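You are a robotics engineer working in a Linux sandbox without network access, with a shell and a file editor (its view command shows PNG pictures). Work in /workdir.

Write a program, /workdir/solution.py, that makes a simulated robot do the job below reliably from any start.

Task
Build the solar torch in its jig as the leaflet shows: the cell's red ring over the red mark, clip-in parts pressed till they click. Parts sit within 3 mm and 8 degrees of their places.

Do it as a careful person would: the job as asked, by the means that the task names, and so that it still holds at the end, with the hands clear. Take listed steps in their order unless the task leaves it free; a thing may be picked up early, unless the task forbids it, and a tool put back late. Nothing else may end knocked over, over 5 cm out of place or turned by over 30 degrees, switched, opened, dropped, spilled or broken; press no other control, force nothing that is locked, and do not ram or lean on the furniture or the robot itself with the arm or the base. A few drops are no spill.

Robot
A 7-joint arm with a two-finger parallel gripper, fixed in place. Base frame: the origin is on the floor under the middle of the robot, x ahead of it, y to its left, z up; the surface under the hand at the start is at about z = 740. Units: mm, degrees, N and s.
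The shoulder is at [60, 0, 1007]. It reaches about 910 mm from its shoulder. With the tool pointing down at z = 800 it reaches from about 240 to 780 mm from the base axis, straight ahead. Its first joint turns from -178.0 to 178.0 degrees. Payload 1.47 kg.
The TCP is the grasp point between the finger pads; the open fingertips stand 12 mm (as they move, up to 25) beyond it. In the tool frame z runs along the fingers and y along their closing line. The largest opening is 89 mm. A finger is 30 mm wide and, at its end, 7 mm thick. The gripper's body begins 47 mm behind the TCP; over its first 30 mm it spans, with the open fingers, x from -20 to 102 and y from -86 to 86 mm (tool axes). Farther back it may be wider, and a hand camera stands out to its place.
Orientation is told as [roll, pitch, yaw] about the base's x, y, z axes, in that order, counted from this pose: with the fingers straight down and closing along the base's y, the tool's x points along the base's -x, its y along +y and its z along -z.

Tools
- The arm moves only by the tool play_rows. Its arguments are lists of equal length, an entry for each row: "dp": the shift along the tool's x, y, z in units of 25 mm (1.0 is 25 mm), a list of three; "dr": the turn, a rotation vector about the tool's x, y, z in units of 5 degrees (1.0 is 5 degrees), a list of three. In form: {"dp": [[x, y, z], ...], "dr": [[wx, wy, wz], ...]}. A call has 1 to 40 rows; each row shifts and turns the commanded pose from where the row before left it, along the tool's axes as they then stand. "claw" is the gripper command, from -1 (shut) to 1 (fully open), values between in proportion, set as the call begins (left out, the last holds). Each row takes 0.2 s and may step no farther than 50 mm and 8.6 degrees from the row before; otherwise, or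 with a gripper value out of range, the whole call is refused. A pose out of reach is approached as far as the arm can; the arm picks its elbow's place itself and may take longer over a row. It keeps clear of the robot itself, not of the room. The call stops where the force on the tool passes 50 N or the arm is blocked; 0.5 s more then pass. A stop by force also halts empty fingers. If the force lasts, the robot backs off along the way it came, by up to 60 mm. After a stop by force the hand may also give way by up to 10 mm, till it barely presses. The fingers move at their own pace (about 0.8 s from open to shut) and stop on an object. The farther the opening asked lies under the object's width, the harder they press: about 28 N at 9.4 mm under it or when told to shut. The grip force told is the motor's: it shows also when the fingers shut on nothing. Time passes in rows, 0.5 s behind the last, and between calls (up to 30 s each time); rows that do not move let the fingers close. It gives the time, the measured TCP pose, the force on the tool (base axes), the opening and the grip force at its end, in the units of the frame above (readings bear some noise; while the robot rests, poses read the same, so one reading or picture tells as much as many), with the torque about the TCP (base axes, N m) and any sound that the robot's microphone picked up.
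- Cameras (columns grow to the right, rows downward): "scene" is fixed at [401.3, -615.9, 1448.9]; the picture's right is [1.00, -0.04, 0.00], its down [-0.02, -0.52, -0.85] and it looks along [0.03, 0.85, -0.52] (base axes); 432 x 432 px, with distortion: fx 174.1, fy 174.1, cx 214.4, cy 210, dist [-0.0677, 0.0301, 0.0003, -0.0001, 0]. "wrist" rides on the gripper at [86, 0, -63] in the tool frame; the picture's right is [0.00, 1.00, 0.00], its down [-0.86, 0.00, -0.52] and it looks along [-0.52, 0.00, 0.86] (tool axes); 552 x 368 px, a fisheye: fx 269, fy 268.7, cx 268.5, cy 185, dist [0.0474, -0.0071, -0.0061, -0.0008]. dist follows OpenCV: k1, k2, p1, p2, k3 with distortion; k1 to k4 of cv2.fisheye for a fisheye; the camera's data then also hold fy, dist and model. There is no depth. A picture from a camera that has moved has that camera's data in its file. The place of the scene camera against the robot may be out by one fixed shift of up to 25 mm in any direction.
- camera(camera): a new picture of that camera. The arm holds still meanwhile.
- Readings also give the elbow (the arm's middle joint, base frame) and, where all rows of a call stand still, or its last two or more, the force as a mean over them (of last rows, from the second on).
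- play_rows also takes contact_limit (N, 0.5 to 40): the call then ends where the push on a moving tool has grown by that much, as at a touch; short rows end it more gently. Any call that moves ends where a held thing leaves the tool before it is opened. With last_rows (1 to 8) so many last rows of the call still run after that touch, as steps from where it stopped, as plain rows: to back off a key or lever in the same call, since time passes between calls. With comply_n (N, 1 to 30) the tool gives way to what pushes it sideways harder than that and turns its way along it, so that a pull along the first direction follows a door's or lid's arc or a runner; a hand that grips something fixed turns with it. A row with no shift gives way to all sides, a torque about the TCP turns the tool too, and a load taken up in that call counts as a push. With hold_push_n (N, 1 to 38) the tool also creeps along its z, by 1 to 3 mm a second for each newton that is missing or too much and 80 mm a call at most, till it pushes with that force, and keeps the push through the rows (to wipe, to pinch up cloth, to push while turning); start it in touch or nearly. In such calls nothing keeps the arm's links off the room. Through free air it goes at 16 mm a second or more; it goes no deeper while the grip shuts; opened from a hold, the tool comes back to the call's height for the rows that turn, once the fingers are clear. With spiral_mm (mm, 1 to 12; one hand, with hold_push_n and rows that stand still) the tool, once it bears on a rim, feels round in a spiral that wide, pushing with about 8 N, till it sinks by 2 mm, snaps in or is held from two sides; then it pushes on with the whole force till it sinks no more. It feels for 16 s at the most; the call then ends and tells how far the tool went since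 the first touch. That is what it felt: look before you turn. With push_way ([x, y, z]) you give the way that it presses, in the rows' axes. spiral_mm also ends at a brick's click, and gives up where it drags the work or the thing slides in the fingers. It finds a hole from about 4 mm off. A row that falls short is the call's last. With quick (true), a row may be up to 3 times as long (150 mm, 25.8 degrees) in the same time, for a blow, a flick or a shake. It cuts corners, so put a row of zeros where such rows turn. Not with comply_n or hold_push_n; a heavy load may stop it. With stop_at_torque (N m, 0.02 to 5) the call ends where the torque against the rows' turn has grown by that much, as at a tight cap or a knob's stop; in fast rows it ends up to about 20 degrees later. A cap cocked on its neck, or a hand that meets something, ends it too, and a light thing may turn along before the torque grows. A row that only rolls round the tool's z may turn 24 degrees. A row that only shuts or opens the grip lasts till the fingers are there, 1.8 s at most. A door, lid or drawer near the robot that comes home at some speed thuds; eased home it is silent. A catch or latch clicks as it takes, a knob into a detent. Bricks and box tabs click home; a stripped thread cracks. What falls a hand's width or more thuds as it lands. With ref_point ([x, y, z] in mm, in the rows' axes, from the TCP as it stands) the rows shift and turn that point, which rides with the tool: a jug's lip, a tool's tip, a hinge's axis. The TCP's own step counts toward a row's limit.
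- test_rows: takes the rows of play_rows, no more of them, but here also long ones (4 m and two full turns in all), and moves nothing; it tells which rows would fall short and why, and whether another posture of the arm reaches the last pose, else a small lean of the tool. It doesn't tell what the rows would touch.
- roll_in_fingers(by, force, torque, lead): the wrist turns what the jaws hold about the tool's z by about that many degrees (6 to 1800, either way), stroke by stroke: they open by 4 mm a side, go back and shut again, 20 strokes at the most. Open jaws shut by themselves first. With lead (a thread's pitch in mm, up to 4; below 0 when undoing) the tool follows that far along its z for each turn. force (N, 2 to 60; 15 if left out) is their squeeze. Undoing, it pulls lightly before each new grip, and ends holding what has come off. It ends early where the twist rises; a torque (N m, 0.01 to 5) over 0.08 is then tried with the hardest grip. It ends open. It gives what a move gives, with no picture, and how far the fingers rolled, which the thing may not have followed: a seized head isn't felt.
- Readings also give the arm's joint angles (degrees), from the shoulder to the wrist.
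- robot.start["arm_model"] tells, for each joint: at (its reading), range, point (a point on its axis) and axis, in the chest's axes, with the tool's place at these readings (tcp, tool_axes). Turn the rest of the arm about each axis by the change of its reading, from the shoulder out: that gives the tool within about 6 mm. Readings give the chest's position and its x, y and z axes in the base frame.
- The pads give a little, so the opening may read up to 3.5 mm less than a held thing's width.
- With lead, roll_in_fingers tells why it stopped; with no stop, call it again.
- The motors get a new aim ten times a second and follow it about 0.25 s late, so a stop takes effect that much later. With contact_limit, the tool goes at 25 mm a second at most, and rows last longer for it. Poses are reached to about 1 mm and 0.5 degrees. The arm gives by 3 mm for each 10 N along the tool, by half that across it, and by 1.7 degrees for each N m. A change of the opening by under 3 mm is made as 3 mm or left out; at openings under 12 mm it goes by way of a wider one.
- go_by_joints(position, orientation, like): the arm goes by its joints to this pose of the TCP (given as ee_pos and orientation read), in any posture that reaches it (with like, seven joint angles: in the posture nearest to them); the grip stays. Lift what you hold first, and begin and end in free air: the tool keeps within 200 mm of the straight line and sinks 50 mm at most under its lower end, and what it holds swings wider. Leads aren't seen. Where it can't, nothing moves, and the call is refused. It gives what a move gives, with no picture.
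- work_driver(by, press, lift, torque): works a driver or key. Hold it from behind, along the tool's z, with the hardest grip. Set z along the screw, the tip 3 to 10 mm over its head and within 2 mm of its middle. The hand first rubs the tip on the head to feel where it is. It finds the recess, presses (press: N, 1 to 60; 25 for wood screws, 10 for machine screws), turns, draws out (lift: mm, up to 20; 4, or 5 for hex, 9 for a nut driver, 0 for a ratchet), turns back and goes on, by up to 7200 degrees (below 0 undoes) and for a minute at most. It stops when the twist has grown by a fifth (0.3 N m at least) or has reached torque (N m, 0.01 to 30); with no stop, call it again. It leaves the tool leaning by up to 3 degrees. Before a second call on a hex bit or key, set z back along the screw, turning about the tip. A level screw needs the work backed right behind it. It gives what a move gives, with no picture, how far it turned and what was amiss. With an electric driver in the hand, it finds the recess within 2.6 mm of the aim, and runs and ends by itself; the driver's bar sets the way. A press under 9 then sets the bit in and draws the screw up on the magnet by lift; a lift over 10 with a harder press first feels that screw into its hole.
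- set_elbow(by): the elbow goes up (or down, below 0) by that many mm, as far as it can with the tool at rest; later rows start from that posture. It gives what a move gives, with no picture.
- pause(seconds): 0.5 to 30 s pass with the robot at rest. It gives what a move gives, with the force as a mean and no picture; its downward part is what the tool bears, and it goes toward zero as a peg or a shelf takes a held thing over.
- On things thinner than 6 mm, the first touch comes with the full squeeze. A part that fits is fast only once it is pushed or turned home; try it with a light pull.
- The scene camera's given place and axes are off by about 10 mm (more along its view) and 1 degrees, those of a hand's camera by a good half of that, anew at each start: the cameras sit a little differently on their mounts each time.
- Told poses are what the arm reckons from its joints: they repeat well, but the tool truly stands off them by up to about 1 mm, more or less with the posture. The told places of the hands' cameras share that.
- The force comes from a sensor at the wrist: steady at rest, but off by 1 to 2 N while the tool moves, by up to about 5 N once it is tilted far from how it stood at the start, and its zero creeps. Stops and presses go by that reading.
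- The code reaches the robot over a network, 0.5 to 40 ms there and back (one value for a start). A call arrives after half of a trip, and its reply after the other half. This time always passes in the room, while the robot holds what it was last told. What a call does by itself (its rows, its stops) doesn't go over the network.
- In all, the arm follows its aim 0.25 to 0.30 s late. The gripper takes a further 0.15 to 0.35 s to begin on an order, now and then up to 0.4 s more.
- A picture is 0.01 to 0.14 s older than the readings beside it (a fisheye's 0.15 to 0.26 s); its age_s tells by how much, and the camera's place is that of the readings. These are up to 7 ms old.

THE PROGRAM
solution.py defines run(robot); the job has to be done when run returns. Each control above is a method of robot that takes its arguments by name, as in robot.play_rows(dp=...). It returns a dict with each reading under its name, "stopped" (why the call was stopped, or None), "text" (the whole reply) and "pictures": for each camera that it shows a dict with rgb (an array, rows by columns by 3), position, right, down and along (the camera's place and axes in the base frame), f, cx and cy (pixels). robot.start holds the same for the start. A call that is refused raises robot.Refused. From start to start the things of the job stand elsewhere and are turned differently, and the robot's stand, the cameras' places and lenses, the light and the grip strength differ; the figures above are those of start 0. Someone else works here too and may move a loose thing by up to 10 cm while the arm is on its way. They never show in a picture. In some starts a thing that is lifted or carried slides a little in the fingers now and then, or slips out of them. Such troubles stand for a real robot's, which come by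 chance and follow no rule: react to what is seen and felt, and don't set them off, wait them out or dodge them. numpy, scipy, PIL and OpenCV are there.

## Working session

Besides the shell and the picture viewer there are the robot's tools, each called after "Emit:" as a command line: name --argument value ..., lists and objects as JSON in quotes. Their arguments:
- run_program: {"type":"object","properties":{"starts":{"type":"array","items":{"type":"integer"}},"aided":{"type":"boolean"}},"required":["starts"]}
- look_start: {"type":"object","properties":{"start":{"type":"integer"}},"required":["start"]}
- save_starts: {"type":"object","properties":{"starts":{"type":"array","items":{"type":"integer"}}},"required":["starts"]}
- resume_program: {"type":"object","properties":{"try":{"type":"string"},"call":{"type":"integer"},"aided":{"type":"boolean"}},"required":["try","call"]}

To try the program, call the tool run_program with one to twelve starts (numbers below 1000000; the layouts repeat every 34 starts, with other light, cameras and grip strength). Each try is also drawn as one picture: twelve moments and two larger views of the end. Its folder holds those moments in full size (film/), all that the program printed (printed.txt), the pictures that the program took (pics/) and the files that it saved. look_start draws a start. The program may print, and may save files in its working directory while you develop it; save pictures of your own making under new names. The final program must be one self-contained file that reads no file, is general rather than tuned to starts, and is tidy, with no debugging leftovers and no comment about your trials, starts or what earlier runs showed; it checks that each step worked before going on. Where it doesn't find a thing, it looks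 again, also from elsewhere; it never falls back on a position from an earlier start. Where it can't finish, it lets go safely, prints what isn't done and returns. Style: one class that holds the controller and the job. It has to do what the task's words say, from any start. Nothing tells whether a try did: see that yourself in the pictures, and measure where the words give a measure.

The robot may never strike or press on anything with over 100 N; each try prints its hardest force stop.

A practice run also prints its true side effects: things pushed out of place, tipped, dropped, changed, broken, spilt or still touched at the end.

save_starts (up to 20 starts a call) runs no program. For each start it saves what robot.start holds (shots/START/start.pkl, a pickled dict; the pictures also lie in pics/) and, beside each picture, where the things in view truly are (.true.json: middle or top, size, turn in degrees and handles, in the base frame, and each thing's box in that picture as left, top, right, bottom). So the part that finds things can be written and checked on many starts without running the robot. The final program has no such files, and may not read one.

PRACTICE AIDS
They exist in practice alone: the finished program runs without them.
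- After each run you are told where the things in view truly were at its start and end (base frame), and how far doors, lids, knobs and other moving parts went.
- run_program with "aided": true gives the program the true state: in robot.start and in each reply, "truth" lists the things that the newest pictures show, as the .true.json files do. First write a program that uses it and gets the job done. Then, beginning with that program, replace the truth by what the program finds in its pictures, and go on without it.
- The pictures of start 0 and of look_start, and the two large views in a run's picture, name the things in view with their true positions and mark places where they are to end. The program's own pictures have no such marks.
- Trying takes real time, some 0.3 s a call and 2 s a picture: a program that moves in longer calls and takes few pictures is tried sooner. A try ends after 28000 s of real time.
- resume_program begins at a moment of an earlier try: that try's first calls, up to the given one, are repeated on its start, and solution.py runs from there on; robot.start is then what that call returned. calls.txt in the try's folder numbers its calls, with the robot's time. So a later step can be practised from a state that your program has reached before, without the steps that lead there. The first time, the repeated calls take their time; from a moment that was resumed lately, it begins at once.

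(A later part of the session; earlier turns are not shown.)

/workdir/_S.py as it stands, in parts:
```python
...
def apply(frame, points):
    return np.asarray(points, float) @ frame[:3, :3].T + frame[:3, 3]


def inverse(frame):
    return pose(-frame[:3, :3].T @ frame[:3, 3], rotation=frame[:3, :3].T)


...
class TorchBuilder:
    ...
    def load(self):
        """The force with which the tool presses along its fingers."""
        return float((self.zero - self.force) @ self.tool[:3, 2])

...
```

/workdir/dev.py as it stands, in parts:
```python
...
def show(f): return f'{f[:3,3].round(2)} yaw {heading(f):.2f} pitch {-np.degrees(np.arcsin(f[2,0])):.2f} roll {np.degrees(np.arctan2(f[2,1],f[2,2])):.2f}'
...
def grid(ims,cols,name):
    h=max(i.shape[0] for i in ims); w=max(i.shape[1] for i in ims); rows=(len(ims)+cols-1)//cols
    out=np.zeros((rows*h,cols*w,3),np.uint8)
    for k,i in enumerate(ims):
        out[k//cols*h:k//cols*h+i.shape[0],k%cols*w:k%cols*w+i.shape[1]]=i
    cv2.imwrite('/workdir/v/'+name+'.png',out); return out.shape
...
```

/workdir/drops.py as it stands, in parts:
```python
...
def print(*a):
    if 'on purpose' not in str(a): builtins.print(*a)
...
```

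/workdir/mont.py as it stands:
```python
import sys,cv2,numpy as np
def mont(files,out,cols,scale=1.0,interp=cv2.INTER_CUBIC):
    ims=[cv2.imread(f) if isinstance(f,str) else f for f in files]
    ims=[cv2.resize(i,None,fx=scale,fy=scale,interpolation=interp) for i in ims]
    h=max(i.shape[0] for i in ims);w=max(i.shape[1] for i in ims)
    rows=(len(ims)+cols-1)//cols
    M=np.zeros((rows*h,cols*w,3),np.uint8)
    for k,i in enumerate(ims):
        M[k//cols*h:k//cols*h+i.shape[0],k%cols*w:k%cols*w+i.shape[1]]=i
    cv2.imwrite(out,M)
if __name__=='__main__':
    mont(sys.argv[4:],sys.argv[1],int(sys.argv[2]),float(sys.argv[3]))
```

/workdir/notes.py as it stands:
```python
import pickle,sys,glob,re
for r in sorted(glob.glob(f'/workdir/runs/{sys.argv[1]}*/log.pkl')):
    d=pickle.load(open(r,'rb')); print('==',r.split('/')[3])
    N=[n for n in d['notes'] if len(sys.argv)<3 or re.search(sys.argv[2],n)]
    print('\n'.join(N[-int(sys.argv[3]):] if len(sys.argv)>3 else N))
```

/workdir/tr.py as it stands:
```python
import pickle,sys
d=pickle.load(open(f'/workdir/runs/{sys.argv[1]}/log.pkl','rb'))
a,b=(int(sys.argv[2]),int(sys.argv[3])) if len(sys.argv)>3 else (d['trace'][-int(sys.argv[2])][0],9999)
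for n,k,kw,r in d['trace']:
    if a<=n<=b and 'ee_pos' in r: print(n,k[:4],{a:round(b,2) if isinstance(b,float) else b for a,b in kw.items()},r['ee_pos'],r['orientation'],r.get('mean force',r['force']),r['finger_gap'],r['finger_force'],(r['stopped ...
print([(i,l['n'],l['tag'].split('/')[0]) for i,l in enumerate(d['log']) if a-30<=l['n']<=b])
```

View /workdir/v/a.png

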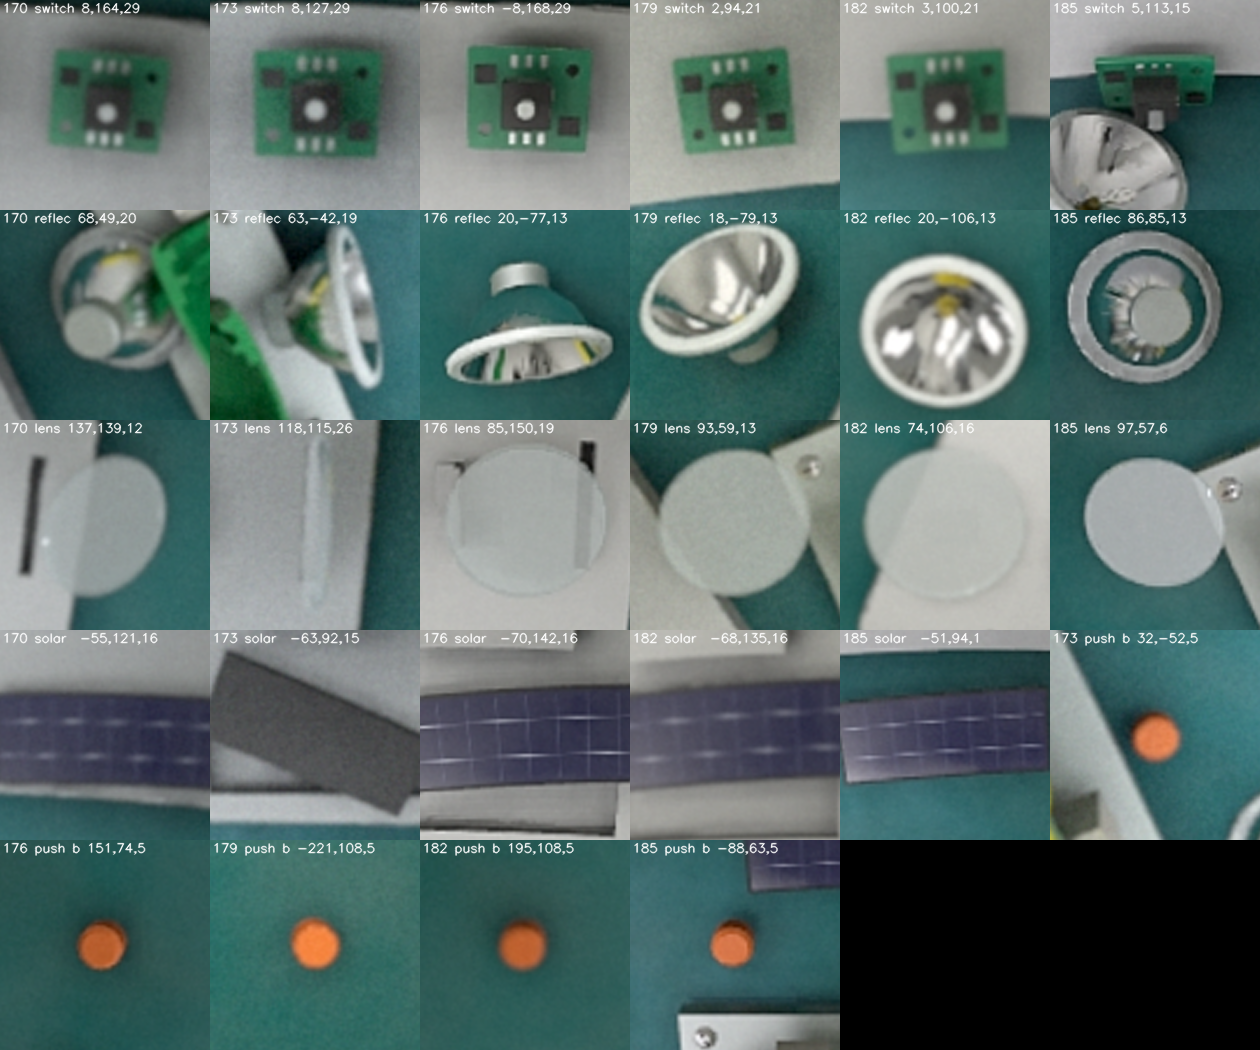

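```bash
cd /workdir && cat > seg.sh <<'EOF'
#!/bin/bash
# seg.sh RUN 'from-regex' 'to-regex'
python3 notes.py $1 | awk "/$2/{f=1} f{print} f&&/$3/{exit}" | grep -v 'dropped on' | cut -c1-125
EOF
chmod +x seg.sh; ./seg.sh 055_start185 'DROP solar' GIVEUP; ./seg.sh 055_start176 'DROP solar' GIVEUP; python3 - <<'EOF'
import pickle
for r,name,a in (('055_start173','push button',1160),('055_start179','push button',900)):
    d=pickle.load(open(f'/workdir/runs/{r}/log.pkl','rb')); last=None
    for e in d['log']:
        for t in e['truth'] or []:
            if t['name']==name and t!=last and (e['n']>a or r.endswith('173')): print(r,e['n'],t['centre'],t['yaw'],t['tilt']); last=t
EOF
```

```text
1064 DROP solar panel 5 11 (-44.4 48.0 119.8 y0.1 p-0.0 r179.9)
1071 looked solar panel 0.59 (-51.7 94.1 0.8 y-175.6 p-0.9 r-5.8)
1077 looked solar panel 0.65 (-52.1 94.5 -1.3 y-176.2 p1.3 r3.1)
1085 looked solar panel 0.64 (-51.9 94.5 -1.4 y-176.3 p1.6 r5.0)
1085 grip solar panel 2.5 1.9 True 26 33 (0.0 0.0 27.6 y-0.0 p-0.0 r180.0) 0
1089 last look (0.8 -0.8 0.0 y0.4 p-0.0 r0.0) 0.48
1093 !! Miss the fingers did not get hold of the solar panel
1101 looked solar panel 0.65 (-52.1 94.5 -1.1 y-176.1 p1.2 r6.4)
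1107 looked solar panel 0.67 (-51.9 94.7 -1.2 y-176.1 p1.0 r4.2)
1107 grip solar panel 1.0 23.0 False 64 76 (0.0 -13.7 23.0 y90.0 p-0.0 r180.0) 4
1111 last look (-0.6 -0.1 0.0 y0.9 p-0.1 r0.0) 0.58
1119 !! Miss the fingers did not get hold of the solar panel
1127 looked solar panel 0.62 (-52.6 94.8 -2.1 y-176.6 p0.2 r6.5)
1133 looked solar panel 0.67 (-52.4 94.6 -2.0 y3.4 p0.1 r-7.0)
1133 grip solar panel 0.7 22.7 False 64 76 (-0.0 -2.8 22.8 y90.0 p-7.5 r-180.0) 1
1137 last look (0.0 -0.5 -0.1 y0.6 p-0.1 r-0.0) 0.52
1145 !! Miss the fingers did not get hold of the solar panel
1153 looked solar panel 0.69 (-52.9 95.0 -1.1 y3.4 p-1.1 r-3.3)
1159 looked solar panel 0.65 (-53.1 94.9 -1.6 y3.5 p-1.0 r-4.5)
1159 grip solar panel 2.5 3.1 True 26 33 (-6.0 -0.0 27.6 y-0.0 p-0.0 r180.0) 0
1163 last look (1.5 -0.5 0.0 y1.0 p-0.0 r0.0) 0.48
1167 !! Miss the fingers did not get hold of the solar panel
1175 looked solar panel 0.69 (-52.9 95.0 -1.1 y-176.3 p1.1 r6.0)
1181 looked solar panel 0.67 (-53.1 94.9 -0.9 y-175.7 p1.8 r5.6)
1181 grip solar panel -0.4 4.6 True 26 33 (6.1 -0.3 27.6 y180.0 p0.0 r180.0) 6
1185 last look (0.3 -0.2 -0.0 y-0.8 p0.1 r-0.0) 0.67
1192 !! Miss the fingers did not get hold of the solar panel
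1192 GIVEUP solar panel a step failed again and again
920 DROP solar panel 3 11 (-56.7 85.1 119.3 y-0.8 p0.2 r-179.9)
927 looked solar panel 0.93 (-69.7 141.6 16.6 y-177.7 p-0.0 r178.5)
933 looked solar panel 0.79 (-69.8 141.6 14.5 y-177.7 p-0.1 r-0.7)
939 looked solar panel 0.72 (-69.4 141.5 14.0 y2.5 p0.9 r-1.9)
939 grip solar panel 2.5 0.2 True 26 38 (0.0 0.0 27.6 y-0.0 p-0.0 r180.0) 0
943 last look (1.0 0.2 0.0 y-0.2 p-0.0 r0.0) 0.8
948 !! Miss the fingers did not get hold of the solar panel
956 looked solar panel 0.79 (-69.9 141.6 14.1 y-177.8 p0.5 r-0.8)
964 looked solar panel 0.77 (-69.4 141.6 14.1 y2.4 p0.8 r1.3)
964 grip solar panel 2.5 1.4 True 26 38 (6.0 -0.0 27.6 y-0.0 p-0.0 r180.0) 0
968 last look (1.1 0.5 0.0 y-0.2 p-0.0 r0.0) 0.76
973 !! Miss the fingers did not get hold of the solar panel
981 looked solar panel 0.78 (-69.7 141.5 14.1 y-177.7 p0.0 r-0.3)
987 looked solar panel 0.77 (-69.3 141.6 14.5 y-177.5 p-1.3 r0.1)
987 grip solar panel 2.5 1.4 True 26 38 (-6.0 0.0 27.6 y-0.0 p-0.0 r180.0) 0
991 last look (0.8 0.2 0.0 y-0.0 p-0.0 r0.0) 0.86
996 !! Miss the fingers did not get hold of the solar panel
1004 looked solar panel 0.77 (-69.8 141.6 14.0 y-177.8 p0.3 r-1.6)
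1010 looked solar panel 0.75 (-69.8 141.7 14.3 y-177.6 p-0.4 r-1.6)
1010 grip solar panel 2.5 15.2 True 26 38 (0.0 0.0 27.6 y-0.0 p-0.0 r180.0) 0
1014 last look (0.9 0.1 0.0 y-0.1 p-0.0 r0.0) 0.84
1018 !! Miss the fingers did not get hold of the solar panel
1026 looked solar panel 0.78 (-69.6 141.6 13.9 y-177.7 p-0.2 r1.2)
1032 looked solar panel 0.77 (-69.7 141.6 14.1 y-177.5 p0.3 r-1.2)
1032 grip solar panel 2.5 16.4 True 26 38 (6.0 -0.0 27.6 y-0.0 p-0.0 r180.0) 0
1036 last look (1.4 0.2 0.0 y-0.1 p-0.0 r0.0) 0.75
1044 !! Miss the fingers did not get hold of the solar panel
1044 GIVEUP solar panel a step failed again and again
055_start173 3 [109.0, -542.0, 753.0] -78.0 0
055_start173 73 [140.0, -451.0, 747.0] -11.0 90
055_start173 124 [218.0, -357.0, 747.0] 55.0 90
055_start173 1146 [116.0, -395.0, 745.0] -90.0 180
055_start173 1169 [145.0, -455.0, 745.0] -139.0 180
055_start173 1215 [119.0, -394.0, 745.0] -4.0 180
055_start173 1230 [164.0, -508.0, 834.0] -78.0 179
055_start173 1256 [163.0, -508.0, 802.0] -77.0 180
055_start173 1297 [164.0, -507.0, 802.0] -77.0 180
055_start179 901 [665.0, 299.0, 745.0] -5.0 180
055_start179 927 [668.0, 306.0, 747.0] -30.0 90
```

```bash
cd /workdir && python3 tr.py 055_start185 1088 1094 | cut -c1-170;  python3 tr.py 055_start185 1110 1120 | cut -c1-170; python3 tr.py 055_start176 942 949 | cut -c1-170; python3 tr.py 055_start176 1037 1045 | cut -c1-170; python3 - <<'EOF'
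from dev import *
for r,name,a in (('055_start185','narrow solar panel',1064),('055_start176','narrow solar panel',920)):
    d=pickle.load(open(f'/workdir/runs/{r}/log.pkl','rb')); last=None; J=inverse(d['state']['jig'])
    print(r,'table',d['state']['table'],'holder',show(J@d['state']['where']['holder']))
    for e in d['log']:
        for t in e['truth'] or []:
            if t['name']==name and t!=last and e['n']>a: print(r,e['n'],apply(J,t['centre']).round(1),t); last=t
EOF
```

```text
1088 play {} [79.7, -602.0, 812.6] [0.2, -0.2, 4.5] [-0.2, -0.15, -0.25] 32.8 0.1  
1090 play {'contact_limit': 3.0} [79.8, -602.4, 773.6] [-0.4, 0.1, 4.5] [-0.22, -0.17, -0.27] 32.8 0.1  
1091 play {} [79.6, -602.1, 773.4] [0.1, -0.2, 4.2] [-0.21, -0.08, -0.08] 32.8 0.0  
1092 play {'contact_limit': 3.0} [79.5, -602.1, 771.0] [0.1, -0.2, 4.2] [-0.2, -0.1, 0.2] 32.8 0.0 stopped in row 4: the force on the tool changed by as much as was aske 
1093 play {} [79.5, -602.3, 771.1] [0.1, -0.2, 4.2] [-0.26, 0.01, 0.02] 32.8 0.0  
1094 play {} [80.2, -602.7, 860.4] [0.1, -0.2, 4.2] [-0.15, 0.09, -0.11] 32.8 0.1  
[(176, 1067, 'view_of'), (177, 1069, 'view_of'), (178, 1071, 'view_of'), (179, 1073, 'view_of'), (180, 1075, 'view_of'), (181, 1077, 'view_of'), (182, 1081, 'view_of'), (
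1110 play {} [80.4, -594.1, 807.1] [1.1, -4.1, 93.7] [-0.36, -0.32, -0.05] 76.0 0.1  
1112 play {'contact_limit': 3.0} [79.2, -591.8, 768.5] [0.6, -4.2, 94.2] [-0.3, -0.21, 0.1] 76.0 0.1  
1113 play {} [80.3, -590.0, 769.1] [1.2, -4.0, 93.5] [-0.4, -0.11, -0.22] 76.0 0.0  
1114 play {} [79.4, -591.3, 769.0] [0.7, -4.2, 94.0] [-0.47, -0.37, -0.03] 76.0 0.0  
1115 play {'contact_limit': 3.0} [79.1, -590.0, 762.4] [0.7, -4.2, 94.0] [-0.22, -0.15, 0.11] 76.0 0.0  
1116 play {'contact_limit': 3.0} [78.6, -590.6, 759.3] [1.3, -4.3, 93.7] [-0.41, -0.36, -0.02] 76.0 0.0  
1117 play {'claw': 0.35} [82.7, -592.5, 765.2] [0.8, -3.6, 94.0] [1.41, 1.21, 5.22] 60.0 0.0 stopped in row 1: the held thing left the tool; the commanded pose is  
1118 play {} [82.2, -592.9, 765.6] [1.0, -3.6, 94.0] [-0.42, -0.18, -0.14] 60.0 0.1  
1119 play {'claw': 0.71} [82.2, -592.9, 765.7] [1.0, -3.6, 94.0] [-0.41, -0.18, -0.16] 76.0 0.0  
1120 play {} [84.6, -598.6, 856.2] [1.0, -3.6, 94.0] [-0.46, -0.15, 0.02] 76.0 0.1  
[(182, 1081, 'view_of'), (183, 1083, 'view_of'), (184, 1085, 'view_of'), (185, 1089, 'pick'), (186, 1097, 'view_of'), (187, 1099, 'view_of'), (188, 1101, 'view_of'), (189
942 play {} [697.8, 47.4, 826.9] [0.1, -0.1, 92.6] [0.15, 0.01, 0.06] 37.6 0.1  
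944 play {'contact_limit': 3.0} [698.3, 48.3, 787.5] [-0.4, 0.0, 92.6] [-0.02, -0.13, -0.09] 37.6 0.0  
945 play {} [698.8, 46.6, 787.7] [0.1, 0.3, 92.4] [0.11, -0.08, -0.06] 37.6 0.0  
946 play {} [698.0, 47.2, 787.2] [0.0, -0.2, 92.9] [0.1, -0.17, 0.09] 37.6 0.0  
947 play {'contact_limit': 3.0} [698.3, 47.1, 786.5] [-0.1, -0.1, 92.9] [-0.3, -0.1, 0.6] 37.6 0.0 stopped in row 4: the force on the tool changed by as much as was aske 
948 play {} [698.3, 47.1, 786.5] [0.0, -0.1, 92.9] [-0.26, -0.19, 0.6] 37.6 0.0  
949 play {} [697.6, 47.3, 859.5] [0.0, -0.1, 92.4] [-0.12, 0.04, 0.04] 37.6 0.0  
[(199, 912, 'pick'), (200, 923, 'view_of'), (201, 925, 'view_of'), (202, 927, 'view_of'), (203, 929, 'view_of'), (204, 931, 'view_of'), (205, 933, 'view_of'), (206, 935, 
1037 play {'contact_limit': 3.0} [699.0, 42.1, 787.3] [0.1, 0.1, 92.5] [-0.02, -0.14, 0.15] 38.0 0.0  
1038 play {} [698.6, 41.0, 787.5] [-0.5, -0.3, 92.5] [0.15, -0.01, 0.22] 38.0 0.1  
1039 play {} [698.6, 42.1, 787.7] [0.0, 0.1, 92.5] [0.08, -0.07, 0.2] 38.0 0.0  
1040 play {} [699.3, 41.1, 787.3] [0.0, 0.1, 92.7] [0.19, -0.02, 0.24] 38.0 0.1  
1041 play {} [698.0, 41.2, 788.3] [0.0, 0.1, 92.5] [0.07, -0.18, 0.22] 38.0 0.0  
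1042 play {} [699.1, 40.7, 788.2] [-0.1, -0.4, 92.5] [0.03, -0.08, 0.2] 38.0 0.2  
1043 play {'contact_limit': 3.0} [699.6, 40.6, 786.4] [-0.1, -0.3, 92.5] [0.0, -0.2, 0.9] 38.0 0.1 stopped in row 3: the force on the tool changed by as much as was aske 
1044 play {} [699.6, 40.9, 786.6] [0.4, 0.1, 92.5] [-0.09, 0.02, 0.64] 37.6 0.0  
1045 play {} [699.8, 42.3, 860.5] [0.8, 0.5, 92.5] [-0.09, -0.08, 0.14] 38.0 0.0  
[(228, 1008, 'view_of'), (229, 1010, 'view_of'), (230, 1014, 'pick'), (231, 1022, 'view_of'), (232, 1024, 'view_of'), (233, 1026, 'view_of'), (234, 1028, 'view_of'), (235
055_start185 table 740.0913601349979 holder [  6.02 166.81   0.  ] yaw 0.86 pitch -0.00 roll 0.00
055_start185 1067 [-51.2  94.1   0.9] {'name': 'narrow solar panel', 'centre': [79.0, -602.0, 741.0], 'size': [64.0, 26.0, 3.0], 'yaw': -176.0, 'tilt': 0, 'foot_top_z': [740.0, 743.0]}
055_start185 1123 [-52.2  94.1   1.9] {'name': 'narrow solar panel', 'centre': [80.0, -602.0, 742.0], 'size': [64.0, 26.0, 3.0], 'yaw': -176.0, 'tilt': 0, 'foot_top_z': [740.0, 743.0]}
055_start176 table 740.0913601349979 holder [ -3.78 146.78   0.  ] yaw -2.66 pitch -0.00 roll 0.00
055_start176 923 [-70.4 142.2  15.9] {'name': 'narrow solar panel', 'centre': [699.0, 48.0, 756.0], 'size': [64.0, 26.0, 3.0], 'yaw': -88.0, 'tilt': 0, 'foot_top_z': [754.0, 757.0]}
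```

```bash
cd /workdir && cat > two.py <<'EOF'
# two.py RUN:idx[,idx] ... [S] : full pictures side by side
import sys
from dev import *
ims=[]; S=1
for a in sys.argv[1:]:
    if ':' not in a: S=float(a); continue
    r,i=a.split(':'); d=pickle.load(open(f'runs/{r}/log.pkl','rb'))
    for k in i.split(','):
        l=[e for e in d['log'] if e['n']>=int(k)][0]
        im=(255*(np.asarray(l['pic']['rgb'])/255)**.75).astype(np.uint8)[...,::-1].copy(); im=cv2.resize(im[:,60:480],None,fx=S,fy=S,interpolation=cv2.INTER_CUBIC)
        cv2.putText(im,f'{r[9:]} {l["n"]}',(4,14),0,.5,(255,255,255),1,cv2.LINE_AA); ims.append(im)
print(grid(ims,min(len(ims),int(1300/420/S)),'a'))
EOF
python3 two.py 1.5 055_start185:1089,1085 055_start176:943,939
```

```text
(1104, 1260, 3)
```

View /workdir/v/a.png

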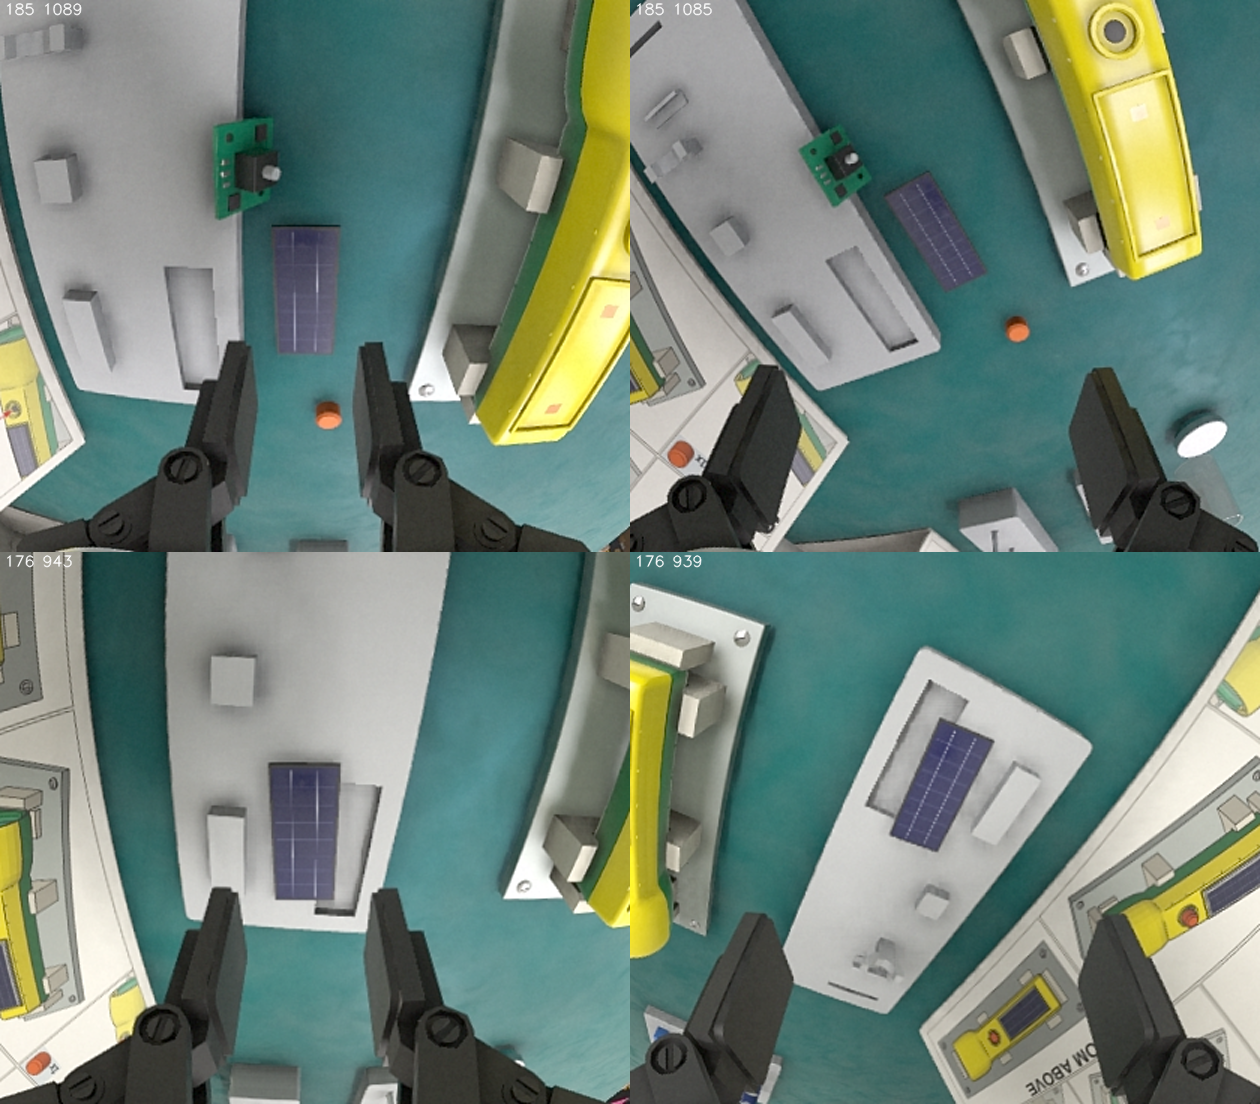

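```bash
cd /workdir && ./seg.sh 055_start185 'DROP switch' GIVEUP; ./seg.sh 055_start185 'DROP lens' GIVEUP; ./seg.sh 055_start176 'DROP lens' GIVEUP;  ./seg.sh 055_start179 'DROP solar' GIVEUP; ./seg.sh 055_start179 'DROP push' GIVEUP
```

```text
301 DROP switch board 5 11 (10.7 47.3 120.1 y-0.1 p0.5 r179.7)
308 looked switch board 0.44 (11.6 -6.0 39.3 y-0.0 p0.5 r1.7)
314 looked switch board 0.72 (4.3 128.4 20.5 y-106.5 p-46.2 r-165.8)
320 looked switch board 0.55 (63.3 0.5 5.1 y-94.9 p0.4 r0.1)
326 looked switch board 0.49 (3.3 7.1 50.9 y70.0 p69.8 r160.8)
332 looked switch board 0.55 (19.7 -17.9 38.2 y156.4 p80.0 r-114.0)
338 looked switch board 0.63 (-64.8 -14.5 24.0 y-30.1 p-64.8 r120.5)
344 looked switch board 0.64 (20.9 -15.0 25.7 y-178.4 p-4.7 r-104.3)
350 looked switch board 0.63 (7.0 -15.0 25.2 y178.2 p11.0 r-100.8)
356 looked switch board 0.62 (5.3 128.2 21.0 y-71.2 p-44.6 r166.8)
362 looked switch board 0.46 (-79.5 7.5 30.3 y-108.0 p14.8 r80.3)
368 looked switch board 0.64 (-60.1 -18.0 38.5 y0.9 p3.4 r94.2)
374 looked switch board 0.65 (-58.4 -17.9 37.7 y-0.6 p-3.6 r102.1)
398 grip switch board -1.5 28.3 False 31 43 (0.2 24.3 9.1 y90.0 p67.5 r180.0) 35
402 last look (-1.0 0.0 -0.2 y0.1 p-0.3 r-0.0) 0.28
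409 !! Miss the fingers did not get hold of the switch board
417 looked switch board 0.59 (-57.7 -17.4 35.9 y-0.7 p-4.6 r101.0)
425 looked switch board 0.61 (-57.7 -17.0 35.7 y-1.2 p-4.7 r101.7)
457 grip switch board -2.7 35.5 False 31 37 (0.2 29.7 0.2 y90.0 p60.0 r180.0) 42
461 last look (-0.6 0.3 1.5 y-0.2 p1.1 r0.1) 0.43
465 !! Miss the fingers did not get hold of the switch board
473 looked switch board 0.59 (-56.1 -17.2 36.6 y-3.4 p-9.2 r104.9)
479 looked switch board 0.62 (-57.4 -17.3 36.0 y-2.4 p-7.6 r101.8)
495 grip switch board -3.5 27.0 False 31 43 (0.4 9.7 26.2 y90.0 p45.0 r180.0) 57
495 !! Trouble the fingers have no room at the switch board
495 GIVEUP switch board the fingers have no room at the switch board
766 DROP lens 16 26 (92.1 45.9 120.4 y133.3 p-0.2 r179.9)
773 looked lens 0.85 (97.0 56.8 4.0 y92.3 p-85.2 r0.0)
779 looked lens 0.85 (96.9 56.9 3.7 y98.3 p-84.3 r0.0)
815 grip lens -1.4 27.4 False 46 58 (-26.9 -0.3 9.1 y180.0 p37.5 r180.0) 53
819 last look (-0.0 -0.1 0.4 y0.0 p0.0 r0.0) 0.82
828 !! Miss the fingers did not get hold of the lens
838 looked lens 0.86 (95.4 62.9 0.3 y-121.5 p-87.5 r0.0)
844 looked lens 0.86 (95.3 62.9 0.3 y-126.8 p-86.3 r0.0)
886 grip lens -1.1 27.8 False 46 58 (-27.9 -0.2 5.9 y180.0 p45.0 r-180.0) 44
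891 last look (-0.0 0.2 0.1 y0.0 p-0.0 r-0.0) 1.0
895 !! Miss the fingers did not get hold of the lens
905 looked lens 0.86 (95.3 63.2 0.1 y38.1 p86.7 r0.0)
911 looked lens 0.86 (95.4 63.0 0.2 y62.5 p86.7 r0.0)
954 grip lens -3.9 29.8 False 46 52 (-27.9 -0.2 5.9 y-180.0 p45.0 r180.0) 45
954 !! Trouble the fingers have no room at the lens
954 GIVEUP lens the fingers have no room at the lens
329 DROP lens 4 26 (87.8 121.4 120.3 y37.3 p-0.0 r179.8)
336 looked lens 0.29 (100.7 155.4 22.4 y-2.8 p-1.3 r0.0)
342 looked lens 0.52 (85.8 149.8 17.4 y-4.7 p-75.7 r0.0)
348 looked lens 0.58 (85.1 149.8 15.8 y-52.9 p-70.9 r0.0)
375 grip lens 0.5 27.3 False 46 58 (-27.7 -0.2 6.8 y180.0 p45.0 r-180.0) 27
379 last look (-0.2 -0.4 0.5 y-0.0 p0.0 r0.0) 0.84
387 !! Miss the fingers did not get hold of the lens
397 looked lens 0.24 (96.2 155.9 26.0 y-2.9 p-5.0 r0.0)
409 looked lens 0.39 (144.4 258.6 48.9 y154.7 p8.3 r0.0)
415 looked lens 0.56 (92.8 158.1 21.6 y-90.2 p-80.6 r0.0)
421 looked lens 0.31 (92.5 158.6 24.4 y-121.2 p-78.7 r0.0)
427 looked lens 0.58 (90.3 155.0 14.9 y-129.7 p-83.2 r0.0)
463 grip lens 0.1 27.9 False 46 58 (27.9 0.2 5.6 y0.0 p45.0 r-180.0) 51
467 last look (-0.0 -0.2 0.0 y-0.0 p0.0 r-0.0) 0.62
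476 !! Miss the fingers did not get hold of the lens
486 looked lens 0.27 (148.3 228.7 54.1 y-1.7 p8.0 r0.0)
492 looked lens 0.62 (5.8 247.3 58.9 y87.6 p18.5 r0.0)
498 looked lens 0.66 (145.2 245.0 39.1 y125.9 p26.7 r0.0)
504 looked lens 0.32 (143.4 259.2 26.2 y174.9 p1.5 r0.0)
510 looked lens 0.44 (282.8 139.8 44.4 y90.3 p18.7 r0.0)
516 looked lens 0.37 (271.2 34.8 31.0 y-179.8 p23.2 r0.0)
522 looked lens 0.36 (269.9 80.9 28.8 y0.9 p-24.2 r0.0)
528 looked lens 0.49 (158.7 205.9 60.4 y178.2 p-17.6 r0.0)
534 looked lens 0.33 (109.5 161.3 25.6 y-0.4 p38.4 r0.0)
540 looked lens 0.31 (141.2 236.7 23.2 y145.9 p16.9 r0.0)
546 looked lens 0.6 (90.6 160.8 15.1 y79.1 p82.4 r0.0)
552 looked lens 0.52 (90.5 161.4 17.7 y24.2 p80.5 r0.0)
561 grip lens 2.5 27.8 False 46 58 (-27.8 0.0 5.4 y180.0 p45.0 r-180.0) 54
565 last look (0.0 0.6 0.2 y0.0 p-0.0 r-0.0) 0.48
577 held lens 0.8 0.0 0.78
581 lowered 0 0 (0.6 0.4 10.5 y-0.3 p0.5 r-2.4) -24.0 None
583 held lens 0.7 0.0 0.62
590 lowered 1 0 (0.8 0.2 10.5 y-0.3 p0.5 r-2.0) -24.0 None
592 held lens 0.9 0.0 0.74
597 lowered -1 0 (-1.3 -0.1 10.5 y0.3 p0.0 r-2.4) -24.3 None
599 held lens 0.7 0.0 0.68
603 lowered 0 1 (0.0 1.0 10.6 y-0.1 p0.1 r-1.8) -24.1 None
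605 held lens 0.9 0.0 0.71
610 lowered 0 -1 (-0.5 -0.5 10.5 y0.2 p0.4 r-2.7) -24.1 None
612 held lens 0.7 0.0 0.65
616 lowered 2 0 (1.8 0.1 10.5 y-0.2 p0.4 r-1.9) -24.1 None
618 held lens 0.7 0.0 0.68
621 lowered -2 0 (-2.0 0.7 10.4 y-0.2 p0.3 r-2.8) -24.2 None
623 held lens 0.7 0.0 0.62
628 lowered 3 0 (2.6 0.7 10.5 y0.1 p0.3 r-1.9) -24.2 None
630 held lens 0.9 0.0 0.71
634 lowered -3 0 (-2.4 0.4 10.7 y-0.2 p0.7 r-2.5) -23.8 None
636 aside (-0.0 -112.0 5.8 y180.0 p89.9 r0.0) 45
650 looked lens 0.83 (0.4 -112.8 0.4 y-38.4 p-85.8 r0.0)
701 grip lens 1.2 27.1 False 46 58 (-26.9 0.0 8.9 y-180.0 p37.5 r180.0) 57
705 last look (-0.1 -0.3 1.0 y-0.0 p-0.0 r-0.0) 0.68
716 held lens 0.7 0.0 0.69
720 lowered 0 0 (-0.2 0.6 1.7 y0.0 p0.1 r0.1) -29.3 None
732 looked lens 0.52 (101.5 154.2 24.1 y-179.3 p-7.0 r0.0)
732 grip lens 2.5 0.4 True 46 58 (12.8 0.0 22.7 y180.0 p-0.0 r-180.0) 7
736 last look (-0.2 0.9 0.0 y-0.0 p0.0 r-0.0) 0.58
746 held lens -1.5 0.0 0.5
752 lowered 0 0 (-0.0 0.3 4.6 y0.4 p0.1 r-0.1) 0.1 None
761 top lens 3.6 3.6 0
765 top lens -0.7 -0.7 0
766 !! Miss the lens is not home
774 looked lens 0.83 (-65.1 117.6 27.9 y88.0 p-43.7 r0.0)
780 looked lens 0.29 (-64.1 117.0 29.4 y84.2 p-44.6 r0.0)
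792 looked lens 0.37 (-25.6 26.2 30.2 y83.9 p3.2 r0.0)
798 looked lens 0.43 (98.6 162.9 22.7 y-2.5 p-15.0 r0.0)
804 looked lens 0.35 (93.3 157.0 31.8 y177.0 p25.2 r0.0)
805 grip lens 2.5 1.0 True 46 58 (11.2 0.0 22.5 y180.0 p0.0 r180.0) 25
809 last look (-0.6 -0.6 -0.3 y-0.0 p-0.0 r0.0) 0.12
809 !! Miss the lens is no longer where it was
819 looked lens 0.37 (93.8 156.4 30.1 y-3.0 p-26.2 r0.0)
825 looked lens 0.35 (93.7 156.4 29.9 y-2.8 p-25.4 r0.0)
826 grip lens 2.5 1.1 True 46 58 (13.6 0.0 22.5 y180.0 p-0.0 r180.0) 25
830 last look (-0.3 -0.2 0.1 y-0.0 p0.0 r0.0) 0.08
830 !! Miss the lens is no longer where it was
830 GIVEUP lens a step failed again and again
890 DROP push button 3 16 (-182.3 91.1 119.7 y45.1 p-0.1 r179.9)
897 looked push button 0.95 (-221.5 107.3 -0.0 y95.3 p-1.5 r-1.7)
903 looked push button 0.93 (-221.6 106.9 -0.3 y95.4 p-1.1 r-1.6)
909 looked push button 0.95 (-221.8 105.9 0.2 y90.5 p7.6 r-0.2)
909 grip push button 1.7 0.3 True 13 25 (-0.0 0.0 28.6 y-0.0 p0.0 r180.0) 8
913 last look (0.8 0.0 0.1 y0.0 p0.0 r-0.0) 0.88
924 !! Miss stopped in row 7: the held thing left the tool; the commanded pose is now the measured one
931 looked push button 0.98 (-223.9 107.4 6.8 y66.4 p-59.0 r-96.8)
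937 looked push button 0.98 (-224.0 107.4 6.8 y52.0 p80.1 r-99.4)
943 looked push button 0.99 (-224.0 107.3 6.8 y60.4 p-33.3 r-91.6)
949 grip push button 2.0 35.7 False 13 25 (22.6 -0.0 17.0 y138.1 pnan r45.3) 4
953 last look (-0.2 -0.1 -0.1 y0.0 p-0.0 r0.0) 0.95
955 !! Miss the fingers did not get hold of the push button
963 looked push button 0.99 (-224.0 107.1 6.8 y58.9 p32.5 r-90.1)
969 looked push button 1.0 (-223.9 107.1 7.0 y58.7 p32.6 r-91.2)
973 grip push button 2.0 35.7 False 13 25 (-22.6 -0.0 14.0 y151.5 p-90.0 r-151.7) 3
977 last look (-0.1 0.1 0.6 y0.0 p0.0 r-0.0) 0.92
979 !! Miss the fingers did not get hold of the push button
987 looked push button 0.99 (-224.0 107.2 6.7 y55.5 p32.7 r-93.6)
993 looked push button 0.98 (-223.9 107.3 6.8 y61.5 p-44.6 r-91.5)
1002 grip push button 2.0 37.6 False 13 25 (22.6 -0.0 9.7 y-74.4 p-90.0 r-115.7) 1
1006 last look (0.1 0.1 0.3 y-0.0 p0.0 r-0.0) 0.94
1008 !! Miss the fingers did not get hold of the push button
1016 looked push button 0.98 (-224.0 107.4 6.7 y62.0 p-44.7 r-91.8)
1022 looked push button 0.98 (-224.0 107.3 7.0 y63.1 p-49.7 r-93.9)
1028 grip push button 1.9 43.2 False 13 25 (-22.6 0.0 0.0 y117.1 p-90.0 r-117.9) 5
1032 last look (-0.0 -0.0 0.2 y-0.0 p0.0 r-0.0) 0.94
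1034 !! Miss the fingers did not get hold of the push button
1034 GIVEUP push button a step failed again and again
```

```bash
cd /workdir
./seg.sh 055_start179 'grip solar' GIVEUP; ./seg.sh 055_start170 'DROP lens' 'seated lens' | grep -v held; ./seg.sh 055_start185 'DROP cell' 'seated cell'| grep -v held
```

```text
750 grip solar panel 2.5 0.2 True 26 38 (0.0 0.0 24.7 y-0.0 p-0.0 r180.0) 0
754 last look (0.8 0.4 0.0 y0.1 p-0.0 r0.0) 0.93
762 !! Miss real slip
769 looked solar panel 0.39 (-13.1 24.7 18.9 y-167.4 p10.4 r-178.6)
775 looked solar panel 0.58 (81.8 74.9 10.6 y6.1 p0.9 r110.5)
781 looked solar panel 0.49 (3.6 36.4 97.2 y-66.6 p88.4 r-172.1)
787 looked solar panel 0.48 (-84.6 149.1 25.2 y-103.0 p-42.7 r29.3)
793 looked solar panel 0.46 (-84.2 181.0 2.5 y-157.3 p-0.3 r-170.1)
799 looked solar panel 0.49 (-84.5 179.8 -1.7 y-158.0 p0.2 r7.5)
811 looked solar panel 0.45 (-84.5 180.4 -0.6 y-157.3 p0.9 r5.3)
817 looked solar panel 0.5 (55.4 26.4 8.6 y180.0 p0.1 r171.0)
823 looked solar panel 0.6 (72.0 74.6 10.1 y6.6 p2.0 r111.3)
829 looked solar panel 0.44 (-77.2 165.0 18.6 y160.1 p38.0 r24.2)
835 looked solar panel 0.43 (-85.2 180.3 1.9 y-157.9 p0.1 r-166.2)
841 looked solar panel 0.32 (-76.3 174.5 12.1 y-74.5 p-33.3 r-2.5)
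847 looked solar panel 0.49 (46.0 71.2 11.2 y7.1 p4.7 r112.4)
853 looked solar panel 0.4 (-79.2 172.1 -0.7 y-156.5 p-1.9 r-4.7)
859 looked solar panel 0.44 (-85.1 180.4 2.1 y-157.2 p-1.1 r-169.3)
871 looked solar panel 0.35 (330.8 50.2 9.6 y-179.6 p0.9 r-115.9)
871 !! Trouble the solar panel was not found
871 GIVEUP solar panel the solar panel was not found
405 DROP lens 5 27 (97.9 107.9 120.1 y40.8 p0.2 r179.6)
412 looked lens 0.67 (137.0 137.8 11.2 y174.3 p62.8 r0.0)
418 looked lens 0.68 (136.3 137.9 10.9 y171.9 p65.6 r0.0)
424 looked lens 0.68 (136.4 138.0 10.8 y173.2 p65.7 r0.0)
431 grip lens 2.5 25.4 False 46 58 (-21.3 -0.6 18.6 y180.0 p15.0 r-180.0) 55
435 last look (-0.2 -0.3 -0.5 y-0.0 p0.0 r0.0) 0.62
447 lowered 0 0 (0.5 0.4 10.5 y-0.0 p0.1 r0.1) -8.1 None
452 lowered 1 0 (2.4 0.3 2.0 y0.2 p-0.1 r0.1) -16.7 None
462 looked lens 0.5 (115.0 142.4 23.7 y-5.5 p10.5 r0.0)
462 grip lens 2.5 0.6 True 46 58 (10.1 -11.7 19.7 y-178.6 p5.9 r152.4) 6
466 last look (0.1 -0.3 0.0 y0.0 p-0.0 r0.0) 0.43
487 lowered 0 0 (0.1 -0.3 6.9 y-0.2 p-0.2 r0.1) -0.1 None
496 top lens 3.8 3.8 0
503 top lens -0.6 -0.6 0
504 !! Miss the lens is not home
514 looked lens 0.77 (-59.7 119.9 25.4 y83.8 p-40.9 r0.0)
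520 looked lens 0.12 (-58.5 121.5 26.9 y84.0 p-36.0 r0.0)
532 looked lens 0.65 (-70.3 122.1 25.9 y-96.2 p36.9 r0.0)
538 looked lens 0.25 (-67.6 122.4 27.4 y-90.7 p35.8 r0.0)
544 looked lens 0.64 (75.7 -0.9 45.4 y-2.8 p-8.9 r0.0)
550 looked lens 0.65 (75.6 -0.8 45.5 y-2.9 p-9.1 r0.0)
550 grip lens 2.1 0.6 True 46 58 (12.9 0.0 22.7 y180.0 p-0.0 r-180.0) 9
554 last look (-0.7 -0.6 0.1 y-0.0 p0.0 r-0.0) 0.51
566 lowered 0 0 (0.3 0.4 5.3 y-0.0 p0.2 r0.1) -0.2 None
573 top lens -0.3 -0.3 0
577 top lens -0.5 -0.5 0
581 torch (-1.1 0.4 40.0 y0.5 p-0.0 r0.0) 0.79
581 seated lens (0.8 -0.3 -0.1 y-0.1 p0.6 r-0.0) 0.78
156 DROP cell 17 26 (-46.8 30.4 120.7 y39.0 p-0.1 r179.7)
163 looked cell 0.95 (-38.3 44.2 28.9 y101.9 p42.8 r0.0)
169 looked cell 0.95 (-38.3 44.2 28.7 y101.8 p42.8 r0.0)
173 grip cell 2.5 3.0 True 18 30 (-9.5 0.5 22.9 y1.3 p-9.0 r178.6) 36
177 last look (-0.5 0.2 -0.5 y0.2 p0.0 r-0.2) 0.93
188 lowered 0 0 (0.1 0.1 8.8 y0.0 p0.0 r-0.2) -1.6 None
193 lowered 1 0 (0.3 0.3 11.9 y0.0 p-0.2 r0.4) 1.4 None
202 top cell 16.2 16.2 0
203 !! Miss the cell is not home
211 looked cell 0.95 (-56.6 -0.7 43.6 y-177.0 p-17.5 r0.0)
217 looked cell 0.98 (-56.7 -0.6 43.6 y-177.2 p-17.2 r0.0)
225 grip cell 0.9 21.4 False 18 30 (-16.5 0.0 19.0 y180.0 p15.0 r180.0) 2
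229 last look (-0.0 -0.1 -0.0 y0.1 p0.0 r-0.0) 0.93
235 aside (16.0 -112.0 12.3 y180.0 p0.0 r0.0) 15
249 looked cell 0.95 (15.2 -112.1 8.9 y0.1 p-0.2 r0.0)
249 grip cell 2.5 0.2 True 18 30 (0.0 0.0 23.1 y-0.0 p-0.0 r180.0) 0
253 last look (-0.1 -0.0 0.0 y0.0 p-0.0 r0.0) 0.96
264 lowered 0 0 (-0.2 0.5 10.6 y-0.1 p0.3 r0.1) 2.8 None
278 top cell 6.7 0.4 1
282 torch (-0.5 0.3 40.0 y-0.0 p-0.0 r0.0) 0.81
282 seated cell (-0.4 0.1 0.2 y-0.1 p0.1 r0.0) 0.83
```

```bash
cd /workdir && python3 two.py 1 055_start179:795,797,799,807,809,811
```

```text
(736, 1260, 3)
```

View /workdir/v/a.png

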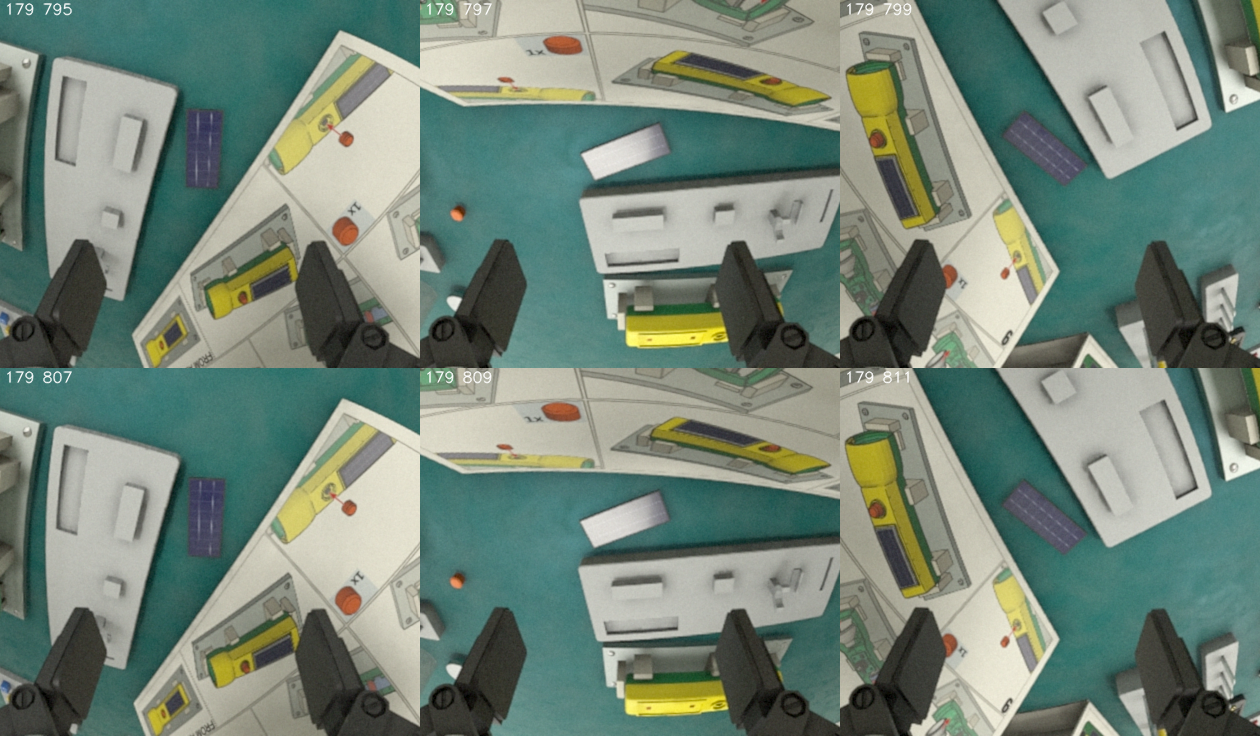

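```bash
cd /workdir && cat t14.py; grep -l 'class Dropper' runs/*/solution.py | cut -d/ -f2 | tr '\n' ' '; du -sh runs; df -h . | tail -1
```

```text
# offline: identify each dropped part in the first close views that have it in the middle
import re,time
from dev import *
from multiprocessing import Pool
TN={'green shell':'green torch shell','cell':'torch cell','switch board':'switch board','reflector':'reflector cup','lens':'torch lens','yellow shell':'yellow torch shell','solar panel':'narrow solar panel','push button':'push button'}
def one(r):
    d=pickle.load(open(r+'/log.pkl','rb')); b,vs=loadlog(r); out=[]
    for t in d['notes']:
        m=re.match(r'(\d+) DROP ([a-z ]+) \d',t)
        if not m or (len(sys.argv)>2 and not re.search(sys.argv[2],m.group(2))): continue
        n,name=int(m.group(1)),m.group(2)
        if 'drop '+name not in d['marks']: continue
        b.__dict__.update(d['marks']['drop '+name][1]); b.vacant=[]
        N=[l['n'] for l in d['log']]
        looks=[int(x.split()[0]) for x in d['notes'] if re.match(r'\d+ looked '+name,x) and int(x.split()[0])>n]
        V=None
        for k in looks[:6]:
            c=[v for v,j in zip(vs,N) if j<=k][-3:]
            if not all(TN[name] in v.truth for v in c): continue
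            T=c[0].truth[TN[name]]; P=np.array(T['centre'],float)
            aim=np.mean([v.pose[:3,3]+80*unit(v.pose[:3,2]*[1,1,0]) for v in c],0)
            if np.linalg.norm((aim-P)[:2])<60: V=c; break
        if V is None: out.append((name,f'{r[5:8]}_{r[14:]} {name} no views',None)); continue
        t0=time.time(); f=b.identify(name,V,pose((*aim[:2],b.table))@PARTS[name].rest); F=b.settled(name,V,f)
        cs=np.vstack([x.corners for x in PARTS[name].figure.bulk]); e=apply(F,(cs.max(0)+cs.min(0))/2)-P-[0,0,b.table-740]
        tilt=np.degrees(np.arccos(F[2,2]))
        txt=f'{r[5:8]}_{r[14:]} {name[:6]} s{f.score:.2f} e{np.linalg.norm(e):.1f} tilt {tilt:.0f}/{T["tilt"]} yaw {wrap(heading(F)-T["yaw"]):.0f} {time.time()-t0:.0f}s'
        fig=PARTS[name].under if F[2,2]<0 and PARTS[name].under else PARTS[name].figure
        im=overlay(V[1],[(fig,F)],3,gamma=.8,size=(210,210),pad=20); cv2.putText(im,txt[:20],(2,12),0,.42,(255,255,255),1,cv2.LINE_AA)
        out.append((name,txt,im))
    return out
if __name__=='__main__':
    R=[r for p in sys.argv[1].split(',') for r in sorted(glob.glob(f'runs/{p}*'))]
    res=sorted(sum(Pool(2).map(one,R,1),[]),key=lambda t:list(TN).index(t[0]))
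    for _,t,_i in res: print(t)
    grid([i for _,_,i in res if i is not None],6,'a')
033_start25 033_start28 033_start31 033_start4 033_start6 033_start8 037_start35 037_start37 037_start39 037_start41 037_start43 037_start45 055_start170 055_start173 055_start176 055_start179 055_start182 055_start185 9.1G	runs
/dev/vda        252G   13G   69G  16% /
```

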